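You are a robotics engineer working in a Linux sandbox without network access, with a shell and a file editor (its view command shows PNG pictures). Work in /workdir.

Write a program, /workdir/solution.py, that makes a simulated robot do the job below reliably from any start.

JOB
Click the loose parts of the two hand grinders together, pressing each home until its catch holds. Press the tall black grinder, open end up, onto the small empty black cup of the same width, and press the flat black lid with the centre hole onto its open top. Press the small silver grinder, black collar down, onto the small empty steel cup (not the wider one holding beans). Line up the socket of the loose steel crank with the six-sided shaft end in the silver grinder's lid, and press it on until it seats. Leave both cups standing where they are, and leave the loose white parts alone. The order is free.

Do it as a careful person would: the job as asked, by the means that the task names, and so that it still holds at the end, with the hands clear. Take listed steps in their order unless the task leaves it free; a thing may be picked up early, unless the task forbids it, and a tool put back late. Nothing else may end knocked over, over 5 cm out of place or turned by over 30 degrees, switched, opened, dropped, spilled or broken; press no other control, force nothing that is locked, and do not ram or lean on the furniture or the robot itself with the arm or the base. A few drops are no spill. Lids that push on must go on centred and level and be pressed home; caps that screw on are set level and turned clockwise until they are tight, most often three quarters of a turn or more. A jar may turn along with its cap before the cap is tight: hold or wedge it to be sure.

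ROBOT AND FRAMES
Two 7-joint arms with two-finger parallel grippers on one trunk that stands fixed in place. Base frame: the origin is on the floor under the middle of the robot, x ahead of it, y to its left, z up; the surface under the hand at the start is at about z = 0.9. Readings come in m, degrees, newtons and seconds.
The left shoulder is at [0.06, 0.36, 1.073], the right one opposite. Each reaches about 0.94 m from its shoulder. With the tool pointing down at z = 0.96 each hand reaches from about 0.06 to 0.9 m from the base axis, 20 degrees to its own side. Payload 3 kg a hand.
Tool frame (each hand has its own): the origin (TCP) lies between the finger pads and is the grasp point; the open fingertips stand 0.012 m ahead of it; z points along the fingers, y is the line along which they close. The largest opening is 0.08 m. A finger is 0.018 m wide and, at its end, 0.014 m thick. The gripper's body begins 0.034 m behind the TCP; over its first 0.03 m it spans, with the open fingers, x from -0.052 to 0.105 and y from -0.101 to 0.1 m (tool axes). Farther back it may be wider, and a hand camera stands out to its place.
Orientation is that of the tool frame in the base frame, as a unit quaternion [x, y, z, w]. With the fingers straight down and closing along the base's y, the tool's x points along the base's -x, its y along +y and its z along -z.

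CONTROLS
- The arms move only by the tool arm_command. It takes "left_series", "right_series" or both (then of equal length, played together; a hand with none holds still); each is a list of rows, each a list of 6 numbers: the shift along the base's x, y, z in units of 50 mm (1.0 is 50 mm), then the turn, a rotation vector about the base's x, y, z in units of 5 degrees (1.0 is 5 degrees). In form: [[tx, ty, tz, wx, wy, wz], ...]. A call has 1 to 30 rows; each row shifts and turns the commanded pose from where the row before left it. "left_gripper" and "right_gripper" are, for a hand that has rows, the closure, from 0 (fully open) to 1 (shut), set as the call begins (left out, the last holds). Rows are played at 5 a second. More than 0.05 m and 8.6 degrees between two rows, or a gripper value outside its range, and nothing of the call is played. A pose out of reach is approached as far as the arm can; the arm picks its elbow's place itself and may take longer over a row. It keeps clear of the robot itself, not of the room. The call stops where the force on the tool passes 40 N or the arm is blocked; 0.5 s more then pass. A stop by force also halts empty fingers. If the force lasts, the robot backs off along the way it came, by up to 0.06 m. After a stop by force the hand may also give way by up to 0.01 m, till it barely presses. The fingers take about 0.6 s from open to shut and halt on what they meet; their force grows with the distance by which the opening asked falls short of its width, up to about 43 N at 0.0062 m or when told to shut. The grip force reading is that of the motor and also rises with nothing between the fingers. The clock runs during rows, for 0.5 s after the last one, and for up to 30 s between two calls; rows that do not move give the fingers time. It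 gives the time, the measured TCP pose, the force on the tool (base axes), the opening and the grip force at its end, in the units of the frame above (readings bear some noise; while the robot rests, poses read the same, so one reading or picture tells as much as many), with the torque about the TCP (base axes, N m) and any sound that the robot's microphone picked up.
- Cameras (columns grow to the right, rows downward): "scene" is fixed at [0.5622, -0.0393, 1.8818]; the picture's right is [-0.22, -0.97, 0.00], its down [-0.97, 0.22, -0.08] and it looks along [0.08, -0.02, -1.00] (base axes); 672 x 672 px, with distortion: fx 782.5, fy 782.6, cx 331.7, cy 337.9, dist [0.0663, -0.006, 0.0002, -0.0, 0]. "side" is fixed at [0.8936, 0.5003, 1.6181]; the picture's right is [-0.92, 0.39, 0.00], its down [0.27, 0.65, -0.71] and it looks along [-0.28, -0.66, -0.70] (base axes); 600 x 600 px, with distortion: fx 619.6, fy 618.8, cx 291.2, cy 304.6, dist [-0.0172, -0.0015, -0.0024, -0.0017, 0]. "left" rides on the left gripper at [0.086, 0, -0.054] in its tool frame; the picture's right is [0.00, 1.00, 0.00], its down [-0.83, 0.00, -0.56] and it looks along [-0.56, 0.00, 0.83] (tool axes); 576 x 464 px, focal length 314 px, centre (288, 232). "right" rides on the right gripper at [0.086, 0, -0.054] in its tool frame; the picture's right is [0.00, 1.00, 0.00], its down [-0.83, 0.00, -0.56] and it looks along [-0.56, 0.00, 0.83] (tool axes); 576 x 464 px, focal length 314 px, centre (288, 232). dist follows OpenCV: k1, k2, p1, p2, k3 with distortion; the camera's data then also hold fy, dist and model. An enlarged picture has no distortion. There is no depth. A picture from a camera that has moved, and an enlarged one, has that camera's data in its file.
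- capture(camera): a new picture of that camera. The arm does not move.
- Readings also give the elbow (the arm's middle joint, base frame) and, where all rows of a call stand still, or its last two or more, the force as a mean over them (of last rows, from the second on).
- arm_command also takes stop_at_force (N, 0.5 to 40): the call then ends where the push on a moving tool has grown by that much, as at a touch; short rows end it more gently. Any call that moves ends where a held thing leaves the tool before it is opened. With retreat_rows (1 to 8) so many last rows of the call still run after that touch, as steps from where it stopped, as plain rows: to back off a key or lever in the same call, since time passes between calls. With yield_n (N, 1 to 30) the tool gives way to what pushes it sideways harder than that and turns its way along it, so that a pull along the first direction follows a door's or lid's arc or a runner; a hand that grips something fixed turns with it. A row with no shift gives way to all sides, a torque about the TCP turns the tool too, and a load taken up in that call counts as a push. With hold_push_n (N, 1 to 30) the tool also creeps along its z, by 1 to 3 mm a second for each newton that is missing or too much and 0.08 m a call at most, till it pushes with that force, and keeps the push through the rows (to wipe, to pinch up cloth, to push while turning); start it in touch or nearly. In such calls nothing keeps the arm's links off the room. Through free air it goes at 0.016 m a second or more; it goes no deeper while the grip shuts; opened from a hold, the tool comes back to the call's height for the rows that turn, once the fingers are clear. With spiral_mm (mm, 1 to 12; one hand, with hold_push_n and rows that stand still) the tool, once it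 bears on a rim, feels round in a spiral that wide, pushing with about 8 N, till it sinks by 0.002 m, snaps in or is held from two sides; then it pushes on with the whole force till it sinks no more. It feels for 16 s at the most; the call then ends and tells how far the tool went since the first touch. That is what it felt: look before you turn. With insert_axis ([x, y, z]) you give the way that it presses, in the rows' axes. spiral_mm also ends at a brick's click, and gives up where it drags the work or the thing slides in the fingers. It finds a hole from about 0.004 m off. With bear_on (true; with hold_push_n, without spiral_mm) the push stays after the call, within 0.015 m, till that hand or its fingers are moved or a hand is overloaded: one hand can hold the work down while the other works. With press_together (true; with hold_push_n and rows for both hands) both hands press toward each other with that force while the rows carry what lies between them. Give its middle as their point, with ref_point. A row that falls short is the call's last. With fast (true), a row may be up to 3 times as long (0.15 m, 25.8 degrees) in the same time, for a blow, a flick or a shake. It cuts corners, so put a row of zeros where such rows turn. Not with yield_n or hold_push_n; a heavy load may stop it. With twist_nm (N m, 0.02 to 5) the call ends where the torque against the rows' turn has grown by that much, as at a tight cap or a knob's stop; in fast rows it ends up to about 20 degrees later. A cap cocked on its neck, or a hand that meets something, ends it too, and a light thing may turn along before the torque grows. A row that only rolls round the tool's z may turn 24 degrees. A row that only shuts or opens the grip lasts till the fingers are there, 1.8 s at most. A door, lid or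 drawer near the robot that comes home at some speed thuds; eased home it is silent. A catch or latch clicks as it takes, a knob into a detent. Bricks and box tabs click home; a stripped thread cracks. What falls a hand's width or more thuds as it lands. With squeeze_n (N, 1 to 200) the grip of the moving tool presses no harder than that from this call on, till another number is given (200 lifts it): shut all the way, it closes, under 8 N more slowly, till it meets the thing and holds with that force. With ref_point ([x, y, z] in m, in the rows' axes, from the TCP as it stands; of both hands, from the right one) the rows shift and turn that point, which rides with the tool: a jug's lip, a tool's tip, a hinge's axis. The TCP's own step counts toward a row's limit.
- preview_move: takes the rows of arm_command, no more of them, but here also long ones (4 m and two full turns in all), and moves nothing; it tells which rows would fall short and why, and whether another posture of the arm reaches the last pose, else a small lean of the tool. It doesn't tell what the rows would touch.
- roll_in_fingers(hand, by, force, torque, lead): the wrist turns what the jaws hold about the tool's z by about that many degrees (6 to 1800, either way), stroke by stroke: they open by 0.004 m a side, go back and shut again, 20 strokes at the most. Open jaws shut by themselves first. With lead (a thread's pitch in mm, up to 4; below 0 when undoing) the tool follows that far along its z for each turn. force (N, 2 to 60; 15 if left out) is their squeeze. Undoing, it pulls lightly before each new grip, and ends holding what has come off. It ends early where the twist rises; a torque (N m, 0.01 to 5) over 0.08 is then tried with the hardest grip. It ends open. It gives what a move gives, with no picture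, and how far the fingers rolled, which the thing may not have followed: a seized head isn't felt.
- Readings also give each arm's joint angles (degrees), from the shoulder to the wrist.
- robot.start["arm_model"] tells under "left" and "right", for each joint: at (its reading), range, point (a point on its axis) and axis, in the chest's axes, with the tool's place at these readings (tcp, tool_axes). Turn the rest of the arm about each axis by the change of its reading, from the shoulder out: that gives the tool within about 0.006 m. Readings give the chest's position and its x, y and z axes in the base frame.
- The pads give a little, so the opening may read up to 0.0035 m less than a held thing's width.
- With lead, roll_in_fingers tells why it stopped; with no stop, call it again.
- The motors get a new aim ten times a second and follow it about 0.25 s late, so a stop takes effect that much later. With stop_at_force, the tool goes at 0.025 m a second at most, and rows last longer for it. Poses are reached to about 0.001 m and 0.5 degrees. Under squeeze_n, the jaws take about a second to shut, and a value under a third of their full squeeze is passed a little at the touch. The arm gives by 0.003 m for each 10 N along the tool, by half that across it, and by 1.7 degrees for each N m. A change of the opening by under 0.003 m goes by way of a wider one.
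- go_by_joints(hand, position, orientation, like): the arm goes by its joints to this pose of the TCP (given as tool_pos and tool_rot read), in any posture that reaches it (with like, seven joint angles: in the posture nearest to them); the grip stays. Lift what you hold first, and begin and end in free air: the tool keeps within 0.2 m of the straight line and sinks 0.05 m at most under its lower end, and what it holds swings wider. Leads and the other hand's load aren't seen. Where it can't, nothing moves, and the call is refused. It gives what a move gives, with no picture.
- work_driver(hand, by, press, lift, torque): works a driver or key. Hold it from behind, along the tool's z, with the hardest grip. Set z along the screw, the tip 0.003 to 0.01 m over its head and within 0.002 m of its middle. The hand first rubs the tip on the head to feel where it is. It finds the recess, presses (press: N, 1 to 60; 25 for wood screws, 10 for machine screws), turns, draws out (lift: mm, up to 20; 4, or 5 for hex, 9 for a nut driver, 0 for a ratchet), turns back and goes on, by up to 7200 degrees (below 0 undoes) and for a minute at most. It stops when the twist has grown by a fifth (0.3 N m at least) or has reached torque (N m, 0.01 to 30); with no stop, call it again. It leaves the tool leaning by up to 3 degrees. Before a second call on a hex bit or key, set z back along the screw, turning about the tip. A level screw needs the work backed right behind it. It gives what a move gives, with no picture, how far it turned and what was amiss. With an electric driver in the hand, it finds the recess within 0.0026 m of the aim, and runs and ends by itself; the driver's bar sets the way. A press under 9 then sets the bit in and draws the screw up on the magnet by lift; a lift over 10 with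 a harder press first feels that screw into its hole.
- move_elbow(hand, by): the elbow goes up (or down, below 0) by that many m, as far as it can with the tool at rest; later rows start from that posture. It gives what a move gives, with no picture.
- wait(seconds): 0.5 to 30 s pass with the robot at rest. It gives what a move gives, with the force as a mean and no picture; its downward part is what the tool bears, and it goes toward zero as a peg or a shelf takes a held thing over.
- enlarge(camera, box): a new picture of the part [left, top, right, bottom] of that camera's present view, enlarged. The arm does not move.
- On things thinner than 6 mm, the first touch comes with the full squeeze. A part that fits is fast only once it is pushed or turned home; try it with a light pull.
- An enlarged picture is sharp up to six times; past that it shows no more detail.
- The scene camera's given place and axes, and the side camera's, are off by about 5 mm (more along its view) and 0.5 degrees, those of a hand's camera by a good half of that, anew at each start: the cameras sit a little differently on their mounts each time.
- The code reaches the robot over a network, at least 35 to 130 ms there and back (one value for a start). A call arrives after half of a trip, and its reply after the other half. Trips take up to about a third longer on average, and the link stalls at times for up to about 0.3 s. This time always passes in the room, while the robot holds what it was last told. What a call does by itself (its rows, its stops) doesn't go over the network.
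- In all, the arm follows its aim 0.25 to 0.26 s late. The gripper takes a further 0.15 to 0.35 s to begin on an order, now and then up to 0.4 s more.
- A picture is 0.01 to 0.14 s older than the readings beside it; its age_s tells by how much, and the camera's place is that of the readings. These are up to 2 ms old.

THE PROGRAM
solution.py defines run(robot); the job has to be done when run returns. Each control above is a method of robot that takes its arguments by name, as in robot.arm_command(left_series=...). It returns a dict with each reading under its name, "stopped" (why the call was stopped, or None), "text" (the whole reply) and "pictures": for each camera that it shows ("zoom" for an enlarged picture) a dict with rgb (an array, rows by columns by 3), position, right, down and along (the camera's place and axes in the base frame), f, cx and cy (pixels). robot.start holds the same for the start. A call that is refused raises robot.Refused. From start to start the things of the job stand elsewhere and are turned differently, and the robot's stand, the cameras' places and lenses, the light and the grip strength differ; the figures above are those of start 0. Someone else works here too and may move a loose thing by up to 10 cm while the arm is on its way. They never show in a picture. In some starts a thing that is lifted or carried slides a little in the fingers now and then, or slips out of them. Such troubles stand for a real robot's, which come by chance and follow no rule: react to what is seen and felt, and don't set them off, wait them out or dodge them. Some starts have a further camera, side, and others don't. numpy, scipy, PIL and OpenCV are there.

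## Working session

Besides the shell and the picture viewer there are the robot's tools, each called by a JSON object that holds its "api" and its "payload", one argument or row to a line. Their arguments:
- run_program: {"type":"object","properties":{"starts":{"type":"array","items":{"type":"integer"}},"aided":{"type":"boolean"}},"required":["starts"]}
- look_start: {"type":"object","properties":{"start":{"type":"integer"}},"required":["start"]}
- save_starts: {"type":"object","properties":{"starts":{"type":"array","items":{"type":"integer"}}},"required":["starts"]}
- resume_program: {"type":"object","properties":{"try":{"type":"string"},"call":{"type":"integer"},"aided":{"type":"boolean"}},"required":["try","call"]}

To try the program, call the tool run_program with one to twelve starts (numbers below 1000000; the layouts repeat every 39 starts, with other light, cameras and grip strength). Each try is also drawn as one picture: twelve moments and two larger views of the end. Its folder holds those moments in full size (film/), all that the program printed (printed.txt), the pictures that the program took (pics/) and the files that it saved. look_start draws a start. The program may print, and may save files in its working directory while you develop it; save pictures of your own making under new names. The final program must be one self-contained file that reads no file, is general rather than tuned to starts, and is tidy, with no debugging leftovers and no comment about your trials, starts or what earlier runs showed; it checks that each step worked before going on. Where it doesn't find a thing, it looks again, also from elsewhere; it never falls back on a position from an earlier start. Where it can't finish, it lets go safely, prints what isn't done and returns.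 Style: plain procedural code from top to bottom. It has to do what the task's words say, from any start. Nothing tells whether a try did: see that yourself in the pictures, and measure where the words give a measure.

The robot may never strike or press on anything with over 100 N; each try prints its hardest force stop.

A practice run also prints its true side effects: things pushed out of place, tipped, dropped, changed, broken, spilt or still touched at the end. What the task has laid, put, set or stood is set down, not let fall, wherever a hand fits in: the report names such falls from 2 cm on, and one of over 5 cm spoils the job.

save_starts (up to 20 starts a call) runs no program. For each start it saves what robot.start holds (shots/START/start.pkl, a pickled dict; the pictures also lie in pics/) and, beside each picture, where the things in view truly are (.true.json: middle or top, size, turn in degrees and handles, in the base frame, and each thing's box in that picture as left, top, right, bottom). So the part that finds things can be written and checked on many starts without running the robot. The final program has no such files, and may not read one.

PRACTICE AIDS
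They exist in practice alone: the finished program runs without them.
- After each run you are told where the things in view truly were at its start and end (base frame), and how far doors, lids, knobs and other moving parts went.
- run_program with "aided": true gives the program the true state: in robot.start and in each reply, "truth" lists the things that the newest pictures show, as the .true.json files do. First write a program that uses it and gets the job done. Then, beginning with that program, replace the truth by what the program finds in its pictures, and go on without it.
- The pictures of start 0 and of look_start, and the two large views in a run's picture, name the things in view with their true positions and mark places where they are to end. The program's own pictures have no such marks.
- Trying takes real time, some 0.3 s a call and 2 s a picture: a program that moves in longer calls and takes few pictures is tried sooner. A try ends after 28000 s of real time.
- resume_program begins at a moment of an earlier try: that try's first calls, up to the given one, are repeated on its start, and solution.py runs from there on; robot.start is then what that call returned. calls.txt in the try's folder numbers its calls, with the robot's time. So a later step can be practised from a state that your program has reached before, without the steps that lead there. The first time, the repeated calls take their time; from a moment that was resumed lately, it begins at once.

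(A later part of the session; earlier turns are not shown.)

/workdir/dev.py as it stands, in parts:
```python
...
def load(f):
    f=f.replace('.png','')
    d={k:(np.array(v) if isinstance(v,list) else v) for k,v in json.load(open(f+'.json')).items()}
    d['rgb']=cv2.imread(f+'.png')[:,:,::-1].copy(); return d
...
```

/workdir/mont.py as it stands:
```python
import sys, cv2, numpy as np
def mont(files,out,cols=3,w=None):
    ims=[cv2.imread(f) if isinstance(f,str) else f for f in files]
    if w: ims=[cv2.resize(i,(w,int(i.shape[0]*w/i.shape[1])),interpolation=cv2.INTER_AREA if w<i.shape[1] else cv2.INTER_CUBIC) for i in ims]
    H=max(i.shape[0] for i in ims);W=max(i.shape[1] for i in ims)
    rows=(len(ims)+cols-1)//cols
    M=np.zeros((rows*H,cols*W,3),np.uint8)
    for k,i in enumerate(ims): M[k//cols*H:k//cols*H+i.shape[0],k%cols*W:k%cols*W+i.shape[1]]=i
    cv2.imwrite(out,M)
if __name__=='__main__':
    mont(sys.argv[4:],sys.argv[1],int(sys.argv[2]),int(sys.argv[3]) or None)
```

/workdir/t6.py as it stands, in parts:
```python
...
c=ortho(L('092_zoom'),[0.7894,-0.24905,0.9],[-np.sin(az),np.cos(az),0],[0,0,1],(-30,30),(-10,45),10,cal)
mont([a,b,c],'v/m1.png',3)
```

{"api": "run_program", "payload": {
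  "starts": [0],
  "aided": true
}}

```text
start 0: the program ran to its end; ended at 284 s after 188 calls; force stops 0; side effects: grinder crank tipped; picture: runs/007_start0/film.png
truly, at the start (base frame, m): tall grinder catch cup middle [0.684, 0.136, 0.926], turned -163.0 degrees; tall coffee grinder middle [0.81, -0.04, 0.973], turned 90.0 degrees; small grinder catch cup middle [0.723, -0.033, 0.926], turned 100.0 degrees; small grinder hex drive middle [0.79, -0.3, 0.998], turned 90.0 degrees; plunger middle [0.699, 0.405, 1.023], turned 110.0 degrees; coffee press middle [0.69, 0.43, 0.986], turned 110.0 degrees; tall grinder lid middle [0.77, 0.23, 0.906], turned 90.0 degrees; small grinder lid middle [0.79, -0.3, 1.0], turned 90.0 degrees; small grinder crank handle middle [0.66, -0.181, 0.902], turned 90.0 degrees; small grinder crank knob middle [0.66, -0.13, 0.923], turned to -0.0 degrees (shut 0.0, open 360.0); small coffee grinder middle [0.79, -0.3, 0.961], turned 90.0 degrees; tall grinder shaft middle [0.81, -0.04, 0.957], turned to -0.0 degrees (shut 0.0, open 360.0); tall grinder ring burr middle [0.81, -0.04, 0.918], turned 90.0 degrees; kitchen scale middle [0.99, 0.31, 0.909], turned 90.0 degrees
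truly, at the end (base frame, m): tall grinder catch cup middle [0.685, 0.138, 0.926], turned -172.0 degrees; tall coffee grinder middle [0.685, 0.138, 1.002], turned 109.0 degrees; small grinder catch cup middle [0.723, -0.033, 0.926], turned 100.0 degrees; small grinder hex drive middle [0.723, -0.033, 1.027], turned 120.0 degrees; tall grinder lid middle [0.686, 0.138, 1.057], turned 70.0 degrees; plunger middle [0.699, 0.405, 1.023], turned 110.0 degrees; tall grinder shaft middle [0.685, 0.138, 0.987], turned to -0.0 degrees (shut 0.0, open 360.0); coffee press middle [0.69, 0.43, 0.986], turned 110.0 degrees; small grinder lid middle [0.723, -0.033, 1.03], turned 120.0 degrees; small coffee grinder middle [0.723, -0.033, 0.99], turned 120.0 degrees
truly, parts that move: small grinder crank knob turns from 0 (shut) to 360 (open) degrees: -0 at the start, -0 to 151.9 on the way, 151.9 at the end; tall grinder shaft turns from 0 (shut) to 360 (open) degrees: -0 at the start, -0 to -0 on the way, -0 at the end; kitchen scale tare button slides from 0 (shut) to 2 (open) mm: -0 at the start, -0 to -0 on the way, -0 at the end
95 -0.2254 0.9202 [89.7 -0.1  6.2] F -0.2 -0.3 -0.2 T 0.01 0.01 -0.05 g 0.0301   
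258.7 r 0.6607 -0.2248 0.9201 [90.1  0.3  6.1] F 0.3 0.4 0.8 T -0.01 0.01 0.01 g 0.0301   
260.5 r 0.6607 -0.2248 0.9206 [90.1  0.3  6.2] F 0.2 -0.5 1.2 T -0.03 0.01 0.01 g 0.0124 {'right_gripper': 1.0}  
   TRUE small grinder crank handle [0.66, -0.181, 0.902] 91.0 11 in tool [-45.5   0.5  13.8]
261.7 r 0.6612 -0.2246 0.9606 [90.1  0.4  6.1] F 0.6 0.9 -0.8 T -0.02 -0.01 0.01 g 0.0124   
   TRUE small grinder crank handle [0.66, -0.181, 0.942] 91.0 11 in tool [-45.3   1.   13.9]
265.9 r 0.7241 -0.0327 1.0773 [ 0.5 -0.  -5. ] F -0.3 -0.6 -0.2 T 0.01 0.03 0.03 g 0.0124   
   TRUE small grinder crank handle [0.77, -0.032, 1.068] 1.0 1 in tool [-44.9   0.3  13.3]
   TRUE small grinder lid [0.723, -0.033, 1.03] 120.0 0 in tool [ 5.3 -0.3 47. ]
267.2 r 0.7245 -0.033 1.0592 [-0.1  0.3 -5. ] F 0.2 -0.2 -0.4 T 0.0 0.03 -0.02 g 0.0124   
aim [ 0.7245 -0.0332  1.0441]
268.8 r 0.7248 -0.0326 1.0565 [-0.1  0.3 -5. ] F 0.5 0.1 0.5 T 0.01 0.02 0.02 g 0.0124 {'stop_at_force': 7} stopped in row 5 (right hand): the force on the tool changed by as much as was asked; the commanded pose now lies on the row's lin 
LEFT [ 0.3  0.6 12.4] 0
   TRUE small grinder crank handle [0.771, -0.032, 1.047] 0.0 2 in tool [-45.2   0.6  13.5]
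270.4 r 0.7247 -0.0336 1.0566 [-0.1  0.3 -5. ] F -0.6 0.4 0.3 T 0.0 0.04 -0.02 g 0.0306 {'right_gripper': 0.625}  
271.3 r 0.7243 -0.0338 1.0919 [-0.1  0.3 -5. ] F -0.1 0.2 0.1 T 0.01 0.01 0.03 g 0.0306   
   TRUE small grinder crank handle [0.754, 0.016, 0.909] -96.0 89 in tool [-13.4  48.7 185.1]
273.3 r 0.7244 -0.0338 1.0914 [ 0.   0.3 -5. ] F -0.1 0.2 -0.2 T -0.03 0.03 -0.01 g 0.0 {'right_gripper': 1.0}  
274.2 r 0.7311 -0.0337 1.0619 [-0.1  0.3 -4.7] F 0.4 -0.1 0.3 T -0.01 0.01 0.01 g 0.0   
277.0 r 0.7307 -0.0331 1.0494 [-0.1  0.3 -4.9] F -0.8 -0.2 11.0 T -0.06 0.08 -0.02 g 0.0 {'stop_at_force': 12}  
PRESS [ 0.2  0.1 -1. ] 0
278.1 r 0.7309 -0.0334 1.0827 [-0.1  0.3 -4.8] F -0.3 -0.6 0.0 T -0.01 0.01 -0.01 g 0.0   
280.1 r 0.7309 -0.0334 1.0826 [-0.1  0.2 -4.7] F 0.4 0.7 0.4 T 0.0 -0.02 0.01 g 0.0803 {'right_gripper': 0.0}  
   TRUE tall coffee grinder [0.685, 0.138, 1.002] 109.0 0 in tool [ 52.7 171.   77.2]
   TRUE small grinder lid [0.723, -0.033, 1.03] 120.0 0 in tool [12.2  0.2 51.8]
   TRUE small grinder crank handle [0.754, 0.016, 0.909] -96.0 89 in tool [ -8.7  48.7 175.1]
283.9 r 0.4507 -0.2696 1.25 [ 0.2  0.2 -4.9] F 0.4 -0.3 0.1 T 0.0 0.02 0.02 g 0.0803
```

```bash
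cd /workdir; grep -E "^   (cal|top|rim)|PLAN|LEFT|PRESS|ERR|aim|stop_at|spiral|TRUE tall grinder lid|snap" runs/007_start0/printed.txt | cut -c1-150 | sed 's/  */ /g'; cat >> dev.py <<'E'
def view(f):
    d=pickle.load(open(f,'rb')); d['rgb']=cv2.imdecode(d['rgb'],1); return d
E
cat > vm.py <<'E'
import sys
from dev import *
from mont import mont
run=glob.glob(f'runs/{sys.argv[1]}*')[0]
ids=[]
for a in sys.argv[4:]:
    ids+=list(range(int(a.split('-')[0]),int(a.split('-')[-1])+1))
ims=[]
for i in ids:
    f=glob.glob(f'{run}/**/view_{i:03d}.pkl',recursive=True)
    if not f: continue
    im=view(f[0])['rgb'][:,:,::-1].copy(); cv2.putText(im,str(i),(5,30),0,1,(255,255,0),2); ims.append(im)
mont(ims,'v/m1.png',int(sys.argv[2]),int(sys.argv[3]) or None)
E
ls runs/007_start0 | tr '\n' ' ' | cut -c1-300; ls runs/007_start0/*.pkl | wc -l
```

```text
 rim 4 [685.78 135.76 24.03] 0.42 1.0
 rim 5 [678.55 139.63 23.2 ] 0.15 0.02
 rim 6 [683.02 134.66 24.08] 0.23 1.0
 rim 7 [683.49 133.74 24.4 ] 0.16 1.0
 rim 8 [682.26 135.71 24.04] 0.4 1.0
 rim 9 [684.29 137.7 24.02] 0.46 0.89
 rim 10 [683.16 137.83 24.29] 0.19 1.0
 cal left [684.04 135.99 952. 23.6 -1.67 1.3 4.14 -1.09 -1.92 -0.66] 0.235
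 rim 11 [723.54 -32. 23.66] 0.78 1.0
 rim 12 [723.52 -32.97 23.85] 0.44 0.98
 rim 13 [721.75 -33.03 23.59] 0.76 1.0
 rim 14 [723.05 -33.97 23.57] 0.82 1.0
 rim 15 [722.62 -32.79 23.76] 0.83 1.0
 rim 16 [724.21 -33.69 23.62] 0.79 0.98
 rim 17 [722.97 -33.42 23.76] 0.84 1.0
 cal right [723.13 -33.1 951.63 23.42 -1.1 0.01 2.44 4.25 -3.29 -1.8 ] 0.298
PLAN black grinder right 25 10.1
 rim 18 [684.28 135.74 23.68] 0.66 0.98
 rim 19 [683.96 136.17 23.62] 0.51 1.0
 top black cup [684.22 135.97 951.8 23.69] 0.253
 rim 20 [809.75 -40.03 23.7 ] 0.74 1.0
 rim 21 [810.47 -39.95 23.71] 0.79 1.0
 top black grinder [ 809.79 -40.11 1022.6 23.59] 0.111
PLAN black grinder right 25 10.1
aim [0.6842 0.136 1.0336]
99.9 r 0.6835 0.1362 1.0358 [ 39.8 0.1 -25.1] F 0.6 -0.5 1.0 T -0.01 -0.03 -0.01 g 0.0468 {'stop_at_force': 7} stopped in row 12 (right hand): the f
LEFT [-0.7 0.2 2.2] 0
117.1 r 0.6863 0.1368 1.0358 [ 38.6 0.7 -25.2] F -0.1 3.0 5.0 T 0.23 0.12 0.0 g 0.0468 {'hold_push_n': 15, 'spiral_mm': 3, 'insert_axis': [0, 0, -1]
LEFT [2.1 0.8 2.2] 0
PLAN silver grinder right 5 2.3
 rim 30 [723.5 -32.92 23.44] 0.9 1.0
 rim 31 [723.06 -33.16 23.51] 0.7 0.88
 top steel cup [723.51 -33. 950.94 23.59] 0.137
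 rim 32 [ 790.09 -300.12 23.18] 0.91 1.0
 rim 33 [ 789.2 -300.18 23.1 ] 0.84 1.0
 top silver grinder [ 790.09 -300.1 1005.69 23.36] 0.075
PLAN silver grinder right 5 2.3
aim [ 0.7236 -0.0329 1.0158]
163.5 r 0.7238 -0.032 1.0332 [30.1 0.2 -5.3] F -0.9 -0.8 0.1 T 0.01 0.04 -0.01 g 0.0466 {'stop_at_force': 7} stopped in row 5 (right hand): the force
LEFT [ 0.2 0.9 17.4] 0
168.1 r 0.7235 -0.0336 1.0174 [29.8 0.2 -5.1] F -0.8 0.1 0.7 T -0.03 -0.07 0.04 g 0.0466 {'hold_push_n': 15, 'spiral_mm': 3, 'insert_axis': [0, 0, -1
LEFT [-0.1 -0.7 1.6] 1
PLAN lid left 0 0.3
 rim 42 [685.75 137.75 23.95] 0.75 1.0
 rim 43 [686.78 137.75 23.94] 0.54 1.0
 top black grinder [ 685.73 137.73 1053.05 23.64] 0.049
 rim 44 [769.64 230.06 23.12] 0.89 0.98
 rim 45 [769.72 229.93 22.96] 0.65 1.0
 top lid [769.65 230. 913.08 23.04] 0.159
PLAN lid left 0 0.3
 TRUE tall grinder lid [0.77, 0.23, 0.906] 90.0 0 in tool [-1.1 -0.2 61.5]
 TRUE tall grinder lid [0.77, 0.23, 0.908] 90.0 0 in tool [-0.1 -0. 9.7]
 TRUE tall grinder lid [0.77, 0.23, 0.947] 90.0 0 in tool [-0.5 -0.6 10.5]
 TRUE tall grinder lid [0.686, 0.138, 1.084] 70.0 0 in tool [ 0.1 -0.2 10.3]
aim [0.686 0.1376 1.0647]
216.7 l 0.6878 0.1386 1.0698 [-19.8 0. -0.1] F 0.3 0.0 1.9 T 0.02 -0.03 0.01 g 0.0459 {'stop_at_force': 7} stopped in row 5 (left hand): the force
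LEFT [1.8 1. 5.1] 0
 TRUE tall grinder lid [0.688, 0.139, 1.06] 70.0 0 in tool [-0. 0.4 9.8]
 TRUE tall grinder lid [0.687, 0.138, 1.059] 70.0 9 in tool [ 0.2 0. 44.8]
225.2 l 0.686 0.1377 1.0776 [-20.1 0.3 -0.2] F 1.9 0.0 3.0 T 0.01 -0.03 0.03 g 0.0002 {'stop_at_force': 12} stopped in row 10 (left hand): the forc
PRESS [ 0.3 -0. 5.6] 1
 TRUE tall grinder lid [0.686, 0.138, 1.057] 70.0 9 in tool [-0.8 0.7 59.1]
PLAN crank right 5 5.1
 rim 54 [722.47 -33.16 23.55] 0.92 1.0
 rim 55 [722.3 -32.19 23.61] 0.85 1.0
 top silver grinder [ 722.53 -33.14 1035.67 23.28] 0.078
PLAN crank right 5 5.1
aim [ 0.7245 -0.0332 1.0441]
268.8 r 0.7248 -0.0326 1.0565 [-0.1 0.3 -5. ] F 0.5 0.1 0.5 T 0.01 0.02 0.02 g 0.0124 {'stop_at_force': 7} stopped in row 5 (right hand): the force o
LEFT [ 0.3 0.6 12.4] 0
277.0 r 0.7307 -0.0331 1.0494 [-0.1 0.3 -4.9] F -0.8 -0.2 11.0 T -0.06 0.08 -0.02 g 0.0 {'stop_at_force': 12} 
PRESS [ 0.2 0.1 -1. ] 0
calls.txt film film.png pics printed.txt solution.py view_001.pkl view_002.pkl view_003.pkl view_004.pkl view_005.pkl view_006.pkl view_007.pkl view_008.pkl view_009.pkl view_010.pkl view_011.pkl view_012.pkl view_013.pkl view_014.pkl view_015.pkl view_016.pkl view_017.pkl view_018.pkl view_019.pkl 
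68
```

```bash
cd /workdir; grep -B4 -A5 "^aim" runs/007_start0/printed.txt | grep -v TRUE | cut -c1-420 | sed 's/  */ /g; s/stopped in row//; s/the force on the tool changed by as much as was asked; the commanded pose now/FORCE/'; python3 vm.py 007 5 400 5 25-28 47-53 58-63
```

```text
95.9 r 0.6842 0.1362 1.0522 [ 39.8 -0.2 -24.7] F 0.6 0.0 -1.0 T -0.01 -0.02 -0.05 g 0.0468 
96.8 r 0.6841 0.1357 1.0523 [ 39.9 0.2 -25.1] F 0.4 -1.5 -0.8 T 0.03 -0.01 0.01 g 0.0468 
aim [0.6842 0.136 1.0336]
99.9 r 0.6835 0.1362 1.0358 [ 39.8 0.1 -25.1] F 0.6 -0.5 1.0 T -0.01 -0.03 -0.01 g 0.0468 {'stop_at_force': 7}  12 (right hand): FORCE lies on the row's li 
LEFT [-0.7 0.2 2.2] 0
117.1 r 0.6863 0.1368 1.0358 [ 38.6 0.7 -25.2] F -0.1 3.0 5.0 T 0.23 0.12 0.0 g 0.0468 {'hold_push_n': 15, 'spiral_mm': 3, 'insert_axis': [0, 0, -1]} ['the right tool went since the first touch: [0.0028, 0.0007, 0.0]']
LEFT [2.1 0.8 2.2] 0
--
159.1 r 0.7245 -0.0328 1.0349 [30.1 0.2 -5.1] F 0.1 0.5 -1.2 T 0.01 0.01 0.01 g 0.0466 
160.1 r 0.7238 -0.0326 1.0346 [29.5 0.1 -5.1] F -0.3 0.9 -1.1 T -0.02 0.01 0.0 g 0.0466 
161.0 r 0.7236 -0.0337 1.035 [30. 0.1 -5.1] F -0.1 0.3 -1.4 T 0.02 -0.02 0.01 g 0.0466 
162.0 r 0.7237 -0.0328 1.0345 [30.1 0.1 -5. ] F -0.4 -0.3 -1.3 T -0.01 0.0 0.03 g 0.0466 
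aim [ 0.7236 -0.0329 1.0158]
163.5 r 0.7238 -0.032 1.0332 [30.1 0.2 -5.3] F -0.9 -0.8 0.1 T 0.01 0.04 -0.01 g 0.0466 {'stop_at_force': 7}  5 (right hand): FORCE lies on the row's lin 
LEFT [ 0.2 0.9 17.4] 0
168.1 r 0.7235 -0.0336 1.0174 [29.8 0.2 -5.1] F -0.8 0.1 0.7 T -0.03 -0.07 0.04 g 0.0466 {'hold_push_n': 15, 'spiral_mm': 3, 'insert_axis': [0, 0, -1]}  5 (right hand): it sank and bears again, or is held from two sides; the commanded pose is now the measured one ['the right tool went since the first touch: [-0.0006, -0.0013, -0.0155]', 'heard: snap']
LEFT [-0.1 -0.7 1.6] 1
--
212.2 l 0.6858 0.1375 1.0715 [-20.3 -0.1 -0. ] F 1.1 0.6 -0.1 T -0.01 0.01 0.01 g 0.0459 
213.2 l 0.6858 0.1375 1.073 [-19.8 0.4 -0.1] F 0.8 1.0 0.5 T -0.02 -0.03 -0.01 g 0.0459 
214.1 l 0.6852 0.1376 1.0718 [-19.8 0.4 -0.1] F -0.3 0.7 0.0 T 0.0 -0.02 -0.02 g 0.0459 
215.1 l 0.6869 0.1373 1.0725 [-19.8 -0.1 -0. ] F 0.3 -0.2 -0.1 T 0.0 0.03 0.02 g 0.0459 
aim [0.686 0.1376 1.0647]
216.7 l 0.6878 0.1386 1.0698 [-19.8 0. -0.1] F 0.3 0.0 1.9 T 0.02 -0.03 0.01 g 0.0459 {'stop_at_force': 7}  5 (left hand): FORCE lies on the row's line 
LEFT [1.8 1. 5.1] 0
218.6 l 0.6863 0.1377 1.0689 [-19.8 -0.1 -0.1] F 0.2 -0.3 -1.0 T 0.02 -0.02 0.01 g 0.0699 {'left_gripper': 0.12499999999999989} 
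219.5 l 0.6871 0.138 1.1038 [-19.8 -0.1 -0.1] F 0.1 0.6 -0.4 T 0.01 0.02 0.0 g 0.0699 
--
265.9 r 0.7241 -0.0327 1.0773 [ 0.5 -0. -5. ] F -0.3 -0.6 -0.2 T 0.01 0.03 0.03 g 0.0124 
267.2 r 0.7245 -0.033 1.0592 [-0.1 0.3 -5. ] F 0.2 -0.2 -0.4 T 0.0 0.03 -0.02 g 0.0124 
aim [ 0.7245 -0.0332 1.0441]
268.8 r 0.7248 -0.0326 1.0565 [-0.1 0.3 -5. ] F 0.5 0.1 0.5 T 0.01 0.02 0.02 g 0.0124 {'stop_at_force': 7}  5 (right hand): FORCE lies on the row's lin 
LEFT [ 0.3 0.6 12.4] 0
270.4 r 0.7247 -0.0336 1.0566 [-0.1 0.3 -5. ] F -0.6 0.4 0.3 T 0.0 0.04 -0.02 g 0.0306 {'right_gripper': 0.625} 
271.3 r 0.7243 -0.0338 1.0919 [-0.1 0.3 -5. ] F -0.1 0.2 0.1 T 0.01 0.01 0.03 g 0.0306 
```

View /workdir/v/m1.png

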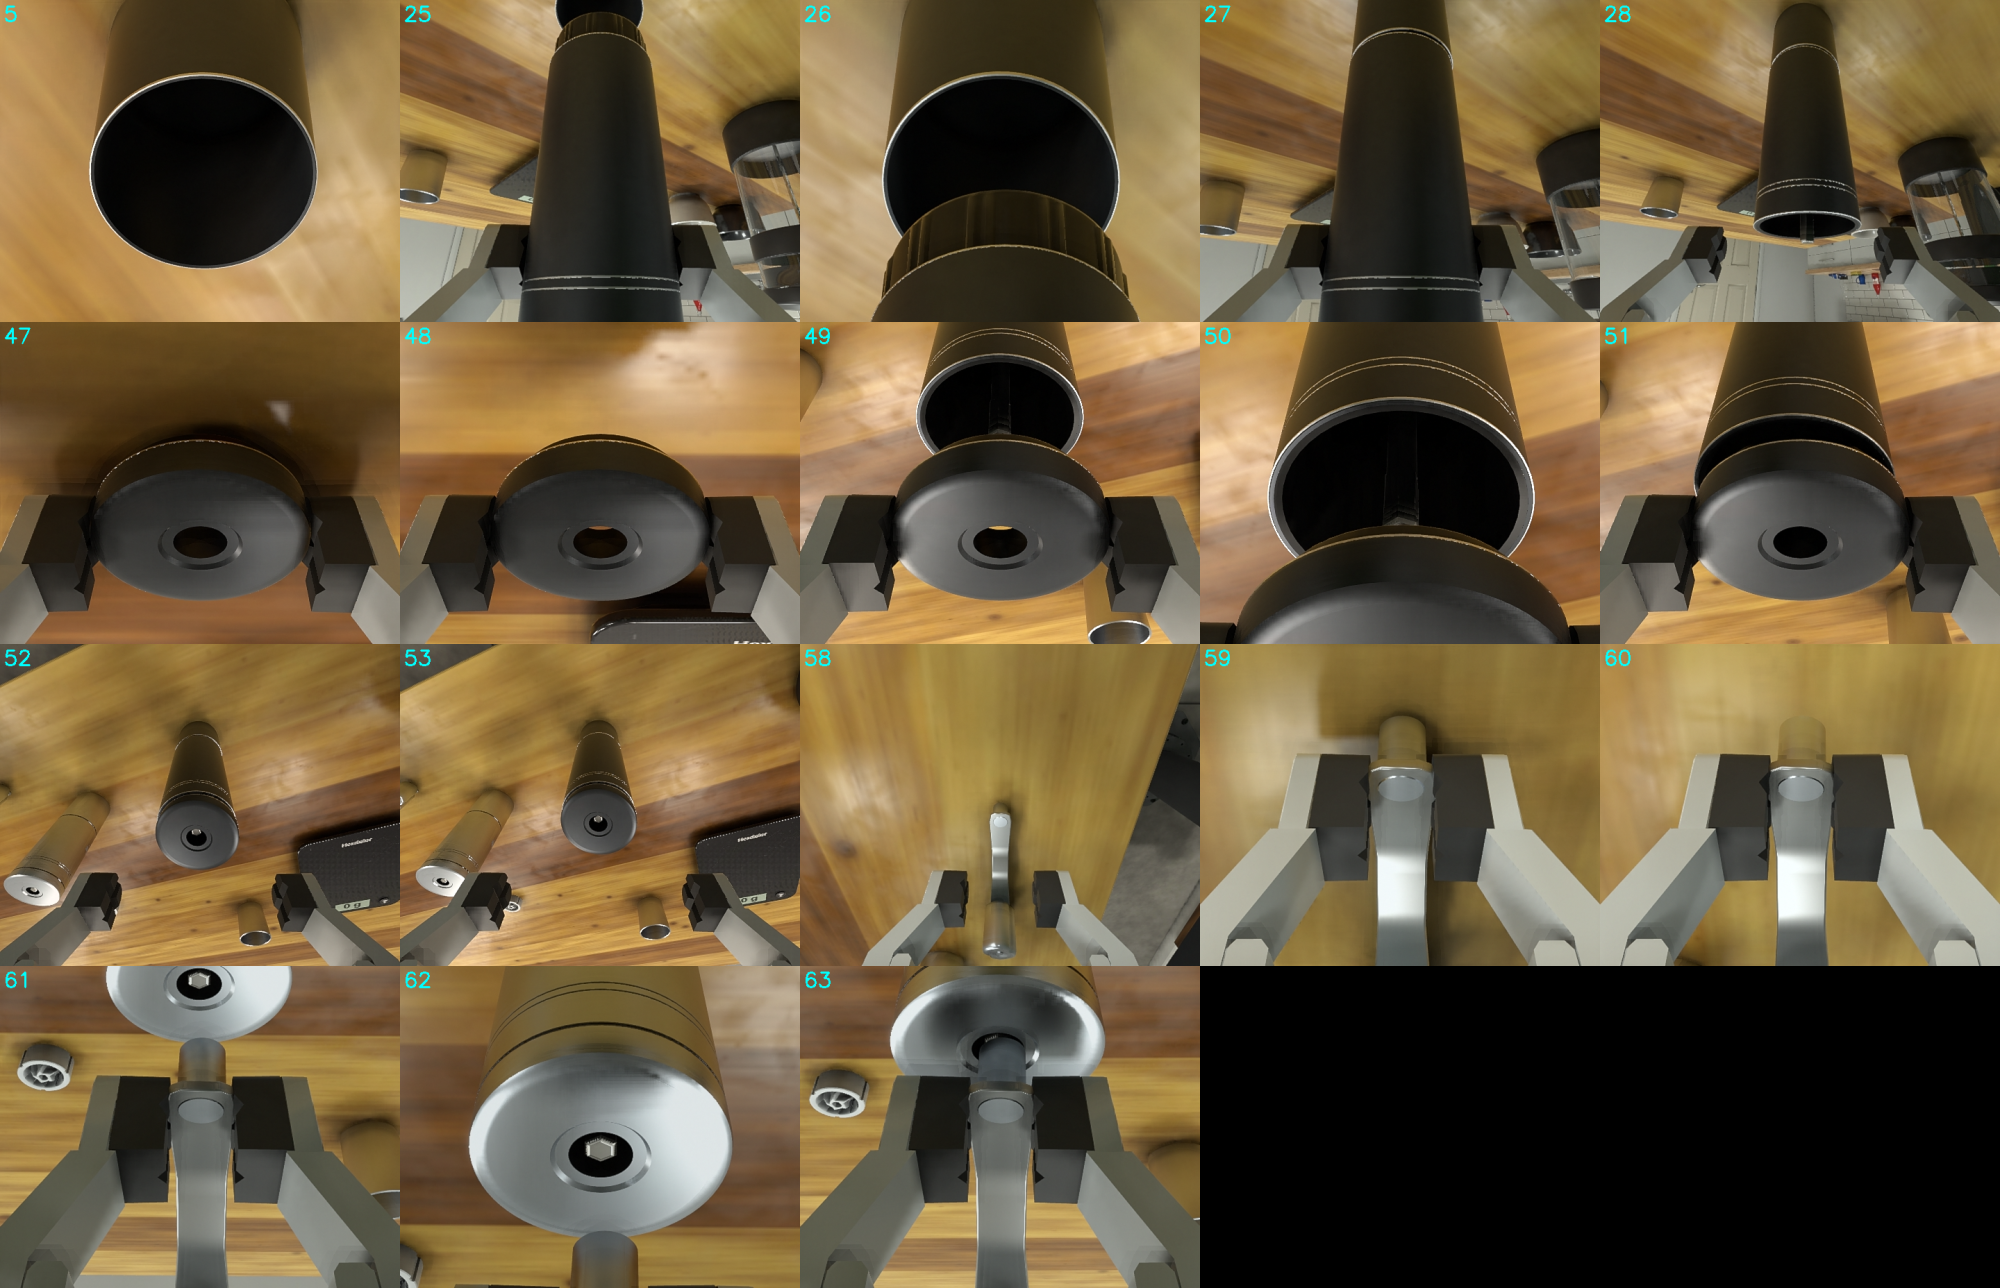

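```bash
cd /workdir; ls; ls runs; cat src/a_base.py
```

```text
dev.py
lib0.py
mont.py
pics
runs
shots
solution.py
src
start0
t1.py
t2.py
t3.py
t4.py
t5.py
t6.py
v
vm.py
002_start0
003_start0
004_start0
005_start1
006_start0
007_start0
"""Click the loose parts of two hand grinders together.

Each joint is made the same way: find the things, measure the seat and the part
with a hand camera, choose a grip that is in reach and clear of the neighbours,
carry the part over, check how it sits in the fingers, feel it in, press it home.
Lengths are in metres and angles in degrees, in the base frame unless noted.
"""
import cv2
import numpy as np
from scipy import ndimage
from scipy.optimize import least_squares
from scipy.spatial.transform import Rotation

# ---------------------------------------------------------------- the robot

HANDS = ("left", "right")
SHOULDER = {"left": np.array([0.06, 0.36, 1.073]), "right": np.array([0.06, -0.36, 1.073])}
WRIST_SIGN = {"left": -1, "right": 1}   # the two wrists turn farthest in opposite senses
WRIST_RANGE = (-100, 195)               # usable heading of the tool against the arm's own
ARM_LENGTH = 0.708                      # shoulder to wrist, a little short of stretched
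UP = np.array([0.0, 0.0, 1.0])
POINT_DOWN = np.diag([-1.0, 1.0, -1.0])
CAMERA_PLACE = np.array([0.0861, 0.0, -0.0545])
CAMERA_AXES = np.array([[0, -0.828, -0.5607], [1, 0, 0], [0, -0.5607, 0.828]])
FINGERTIP = 0.012                       # how far the fingertips stand ahead of the TCP
FINGER_WIDTH = 0.018

# Balls (x, y, z, radius) in the tool frame that cover the hand, its camera and the wrist.
HAND_BALLS = np.array(
    [[0, y, z, 0.022] for y in np.linspace(-0.084, 0.084, 9) for z in (-0.052, -0.075, -0.095)]
    + [[-0.038, 0, z, 0.022] for z in (-0.055, -0.072)]
    + [[0.094, 0, -0.066, 0.021], [0.07, 0, -0.078, 0.01], [0.05, 0, -0.086, 0.01]]
    + [[0, y, -0.13, 0.03] for y in (-0.07, 0.07)]
    + [[0, 0, z, 0.05] for z in (-0.135, -0.17, -0.21)])

# ---------------------------------------------------------------- the things

RADIUS = 0.0235                         # of both grinders, their cups and the lid
HEIGHT = {"black cup": 0.052, "steel cup": 0.052, "lid": 0.0125,
          "black grinder": 0.1225, "silver grinder": 0.106}
COLLAR = 0.023                          # length of a grinder that goes into its cup
LID_LIP = 0.0055                        # length of the lid that goes into the grinder

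# The crank's frame: origin on top of the socket, x towards the knob, z along the socket.
CRANK_PITCH = 11.4                      # it lies with its knob end down by so much
CRANK_HEIGHT = 0.0152                   # of its origin over the table
SOCKET_LENGTH = 0.0145
CRANK_BALLS = np.array([[0, 0, -0.007, 0.008], [0.015, 0, -0.001, 0.007], [0.03, 0, -0.001, 0.007],
                        [0.045, 0, 0.005, 0.007], [0.06, 0, 0.006, 0.007], [0.075, 0, 0.006, 0.008],
                        [0.095, 0, 0.018, 0.017], [0.095, 0, 0.031, 0.017]])

# What the program has learned so far: the last reply, the cameras' true mounts, the
# table's height, where things stand and what each hand carries.
state = {}


# ---------------------------------------------------------------- geometry

def turn(axes, angles):
    return Rotation.from_euler(axes, angles, degrees=True).as_matrix()


def attitude(heading, lean):
    """Tool axes with level jaws; a positive lean points the fingers away from the camera."""
    return turn("ZY", [heading, -lean]) @ POINT_DOWN


def bearing(hand, place):
    return np.degrees(np.arctan2(place[1] - SHOULDER[hand][1], place[0] - SHOULDER[hand][0]))


def tool_angles(hand, place, axes):
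    """Heading, roll and pitch of the tool, the heading unwrapped the way the wrist can turn."""
    angles = Rotation.from_matrix(axes @ POINT_DOWN).as_euler("ZXY", degrees=True)
    ahead, sign = bearing(hand, place), WRIST_SIGN[hand]
    angles[0] = ahead + sign * ((sign * (angles[0] - ahead) + 135) % 360 - 135)
    return angles


def wrist_place(hand, place, axes):
    flange = place - 0.207 * axes[:, 2]
    out = flange - SHOULDER[hand]
    out = out - (out @ axes[:, 2]) * axes[:, 2]
    return flange - 0.088 * out / np.linalg.norm(out)


def stretch(hand, place, axes):
    return np.linalg.norm(wrist_place(hand, place, axes) - SHOULDER[hand])


def in_reach(hand, place, axes):
    twist = WRIST_SIGN[hand] * (tool_angles(hand, place, axes)[0] - bearing(hand, place))
    return WRIST_RANGE[0] <= twist <= WRIST_RANGE[1] and 0.25 < stretch(hand, place, axes) < ARM_LENGTH


def circle(centre, radius, count=120):
    angle = np.arange(count) * 2 * np.pi / count
    return np.asarray(centre) + radius * np.stack([np.cos(angle), np.sin(angle), 0 * angle], -1)


def placed(balls, place, axes):
    return np.c_[place + balls[:, :3] @ axes.T, balls[:, 3]]


# ---------------------------------------------------------------- keeping clear

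def obstacles(without=()):
    """Everything on the table as upright columns (x, y, radius, top)."""
    columns = [state["clutter"]]
    for name, thing in state["things"].items():
        if name in without:
            continue
        if name == "crank":
            balls = placed(CRANK_BALLS, thing["place"], thing["axes"])
            columns.append(np.c_[balls[:, :2], balls[:, 3], balls[:, 2] + balls[:, 3]])
        else:
            columns.append([[*thing["place"][:2], RADIUS, thing["place"][2] + 0.004]])
    return np.vstack(columns)


def gap_to(columns, balls):
    if not len(columns):
        return 1.0
    aside = np.linalg.norm(balls[:, None, :2] - columns[:, :2], axis=2) - columns[:, 2]
    above = balls[:, None, 2] - columns[:, 3]
    return (np.hypot(np.maximum(aside, 0), np.maximum(above, 0)) - balls[:, None, 3]).min()


def clearance(hand, place, axes, columns, opening=0.08, load=None):
    """Least distance of the hand, the forearm and the load (balls, tool frame) from the things."""
    fingers = np.array([[0, side * (opening / 2 + out), z, 0.011]
                        for side in (-1, 1) for out, z in ((0.006, 0.004), (0.012, -0.01), (0.019, -0.025))])
    wrist = wrist_place(hand, place, axes)
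    back = SHOULDER[hand] + 0.3 * UP - wrist
    forearm = [[*(wrist + back * along / np.linalg.norm(back)), 0.07] for along in (0, 0.07, 0.14, 0.21)]
    body = np.vstack([placed(HAND_BALLS, place, axes), forearm])
    loose = placed(fingers if load is None else np.vstack([fingers, load]), place, axes)
    over_table = (body[:, 2] - body[:, 3]).min() - state["table"]
    return min(over_table, gap_to(columns, np.vstack([body, loose])))


# ---------------------------------------------------------------- moving

def tool_pose(hand):
    reply = state["reply"]
    return np.array(reply[hand + "_tool_pos"]), Rotation.from_quat(reply[hand + "_tool_rot"]).as_matrix()


def opening_of(hand):
    return state["reply"][hand + "_finger_gap"]


def play(robot, hand, rows, **options):
    """Play rows of [shift, turn]; note clicks, and return why the call was stopped, if it was."""
    series = [[float(value) for value in np.r_[row[:3] / 0.05, row[3:] / 5]] for row in np.array(rows, float)]
    for first in range(0, len(series), 30):
        reply = robot.arm_command(**{hand + "_series": series[first:first + 30]}, **options)
        state["reply"] = reply
        trace(hand, reply, options)  #DBG
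        state["clicks"] += "snap" in reply["text"] or "click" in reply["text"]
        if reply["stopped"]:
            return reply["stopped"]
    return None


def poses_along(hand, corners, step, twist):
    """Poses along straight lines through the corner poses, the first corner left out."""
    poses = []
    for (place, axes), (next_place, next_axes) in zip(corners, corners[1:]):
        angles, next_angles = tool_angles(hand, place, axes), tool_angles(hand, next_place, next_axes)
        count = int(max(np.linalg.norm(next_place - place) / step, np.linalg.norm(next_angles - angles) / twist)) + 1
        for share in np.arange(1, count + 1) / count:
            poses.append((place + share * (next_place - place),
                          turn("ZXY", angles + share * (next_angles - angles)) @ POINT_DOWN))
    return poses


def move(robot, hand, corners, step=0.035, **options):
    """Move along straight lines through the corner poses."""
    last, rows = tool_pose(hand), []
    for pose in poses_along(hand, [last] + corners, step, 7.5):
        rows.append(np.r_[pose[0] - last[0], Rotation.from_matrix(pose[1] @ last[1].T).as_rotvec(degrees=True)])
        last = pose
    return play(robot, hand, rows + [np.zeros(6)], **options)


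def shift(robot, hand, by, step=0.02, **options):
    count = int(np.linalg.norm(by) / step) + 1
    return play(robot, hand, [np.r_[np.array(by) / count, 0, 0, 0]] * count, **options)


def settle(robot, hand, place, axes, within=0.0003, tries=6):
    """Repeat a short move until the tool truly stands at the pose."""
    for _ in range(tries):
        now, now_axes = tool_pose(hand)
        tilt = np.linalg.norm(Rotation.from_matrix(axes @ now_axes.T).as_rotvec(degrees=True))
        if np.linalg.norm((place - now) * [1, 1, 0.4]) < within and tilt < 0.4:
            return
        move(robot, hand, [(place, axes)])


def set_jaws(robot, hand, opening):
    closure = float(np.clip(1 - opening / 0.08, 0, 1))
    play(robot, hand, [np.zeros(6)] * 4, **{hand + "_gripper": closure})


def raised(hand, place, axes, height):
    """The place at that height, drawn towards the shoulder as far as the arm's length asks."""
    place = np.array([place[0], place[1], max(height, place[2])])
    inward = (SHOULDER[hand] - place) * [1, 1, 0]
    for _ in range(40):
        if stretch(hand, place, axes) < ARM_LENGTH:
            break
        place = place + 0.005 * inward / np.linalg.norm(inward)
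    return place


def route(hand, place, axes):
    """Corner poses of the lowest way to the pose that stays in reach and clear of all things."""
    held = state["held"][hand]
    columns = obstacles(without=[held["name"]] if held else [])

    def room(pose):
        return clearance(hand, *pose, columns, opening_of(hand), held["balls"] if held else None)

    start, goal = tool_pose(hand), (place, axes)
    needed = min(0.025, room(start) - 0.003, room(goal) - 0.003)
    ways = []
    for height in [0] + list(state["table"] + np.arange(0.1, 0.41, 0.03)):
        poses = poses_along(hand, [start, (raised(hand, *start, height), start[1]),
                                   (raised(hand, *goal, height), axes), goal], 0.02, 7)
        poses = [(raised(hand, *pose, 0), pose[1]) for pose in poses]
        ways.append((min(room(pose) for pose in poses), -height, poses))
        if ways[-1][0] >= needed:
            break
    return thinned(hand, start, max(ways, key=lambda way: way[:2])[2])


def thinned(hand, start, poses):
    """Drop the poses that lie on the straight line between their neighbours."""
    points = np.array([np.r_[place, tool_angles(hand, place, axes) * 0.003] for place, axes in [start] + poses])
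    bends = np.linalg.norm(np.diff(points, 2, axis=0), axis=1) > 0.0005
    return [pose for pose, bend in zip(poses, bends) if bend] + poses[-1:]


def travel(robot, hand, place, axes):
    """Go to a pose over the things on the table; raises if the hand does not get there."""
    stopped = move(robot, hand, route(hand, place, axes))
    check_load(hand)
    if not stopped and np.linalg.norm(tool_pose(hand)[0] - place) > 0.004:
        stopped = move(robot, hand, [(place, axes)])
    if stopped or np.linalg.norm(tool_pose(hand)[0] - place) > 0.01:
        raise RuntimeError(f"the {hand} hand did not reach its place ({stopped or 'out of reach'})")


def check_load(hand):
    held = state["held"][hand]
    if held and opening_of(hand) < held["width"] - 0.006:
        state["held"][hand] = None
        raise RuntimeError(f"the {held['name']} slipped out of the fingers")


def park(robot, hand):
    """Bring the hand to where it hides nothing and its camera overlooks the table."""
    place = np.array([0.45, np.sign(SHOULDER[hand][1]) * 0.27, state["table"] + 0.35])
    if np.linalg.norm(tool_pose(hand)[0] - place) > 0.01:
        travel(robot, hand, place, attitude(0, 5))
```

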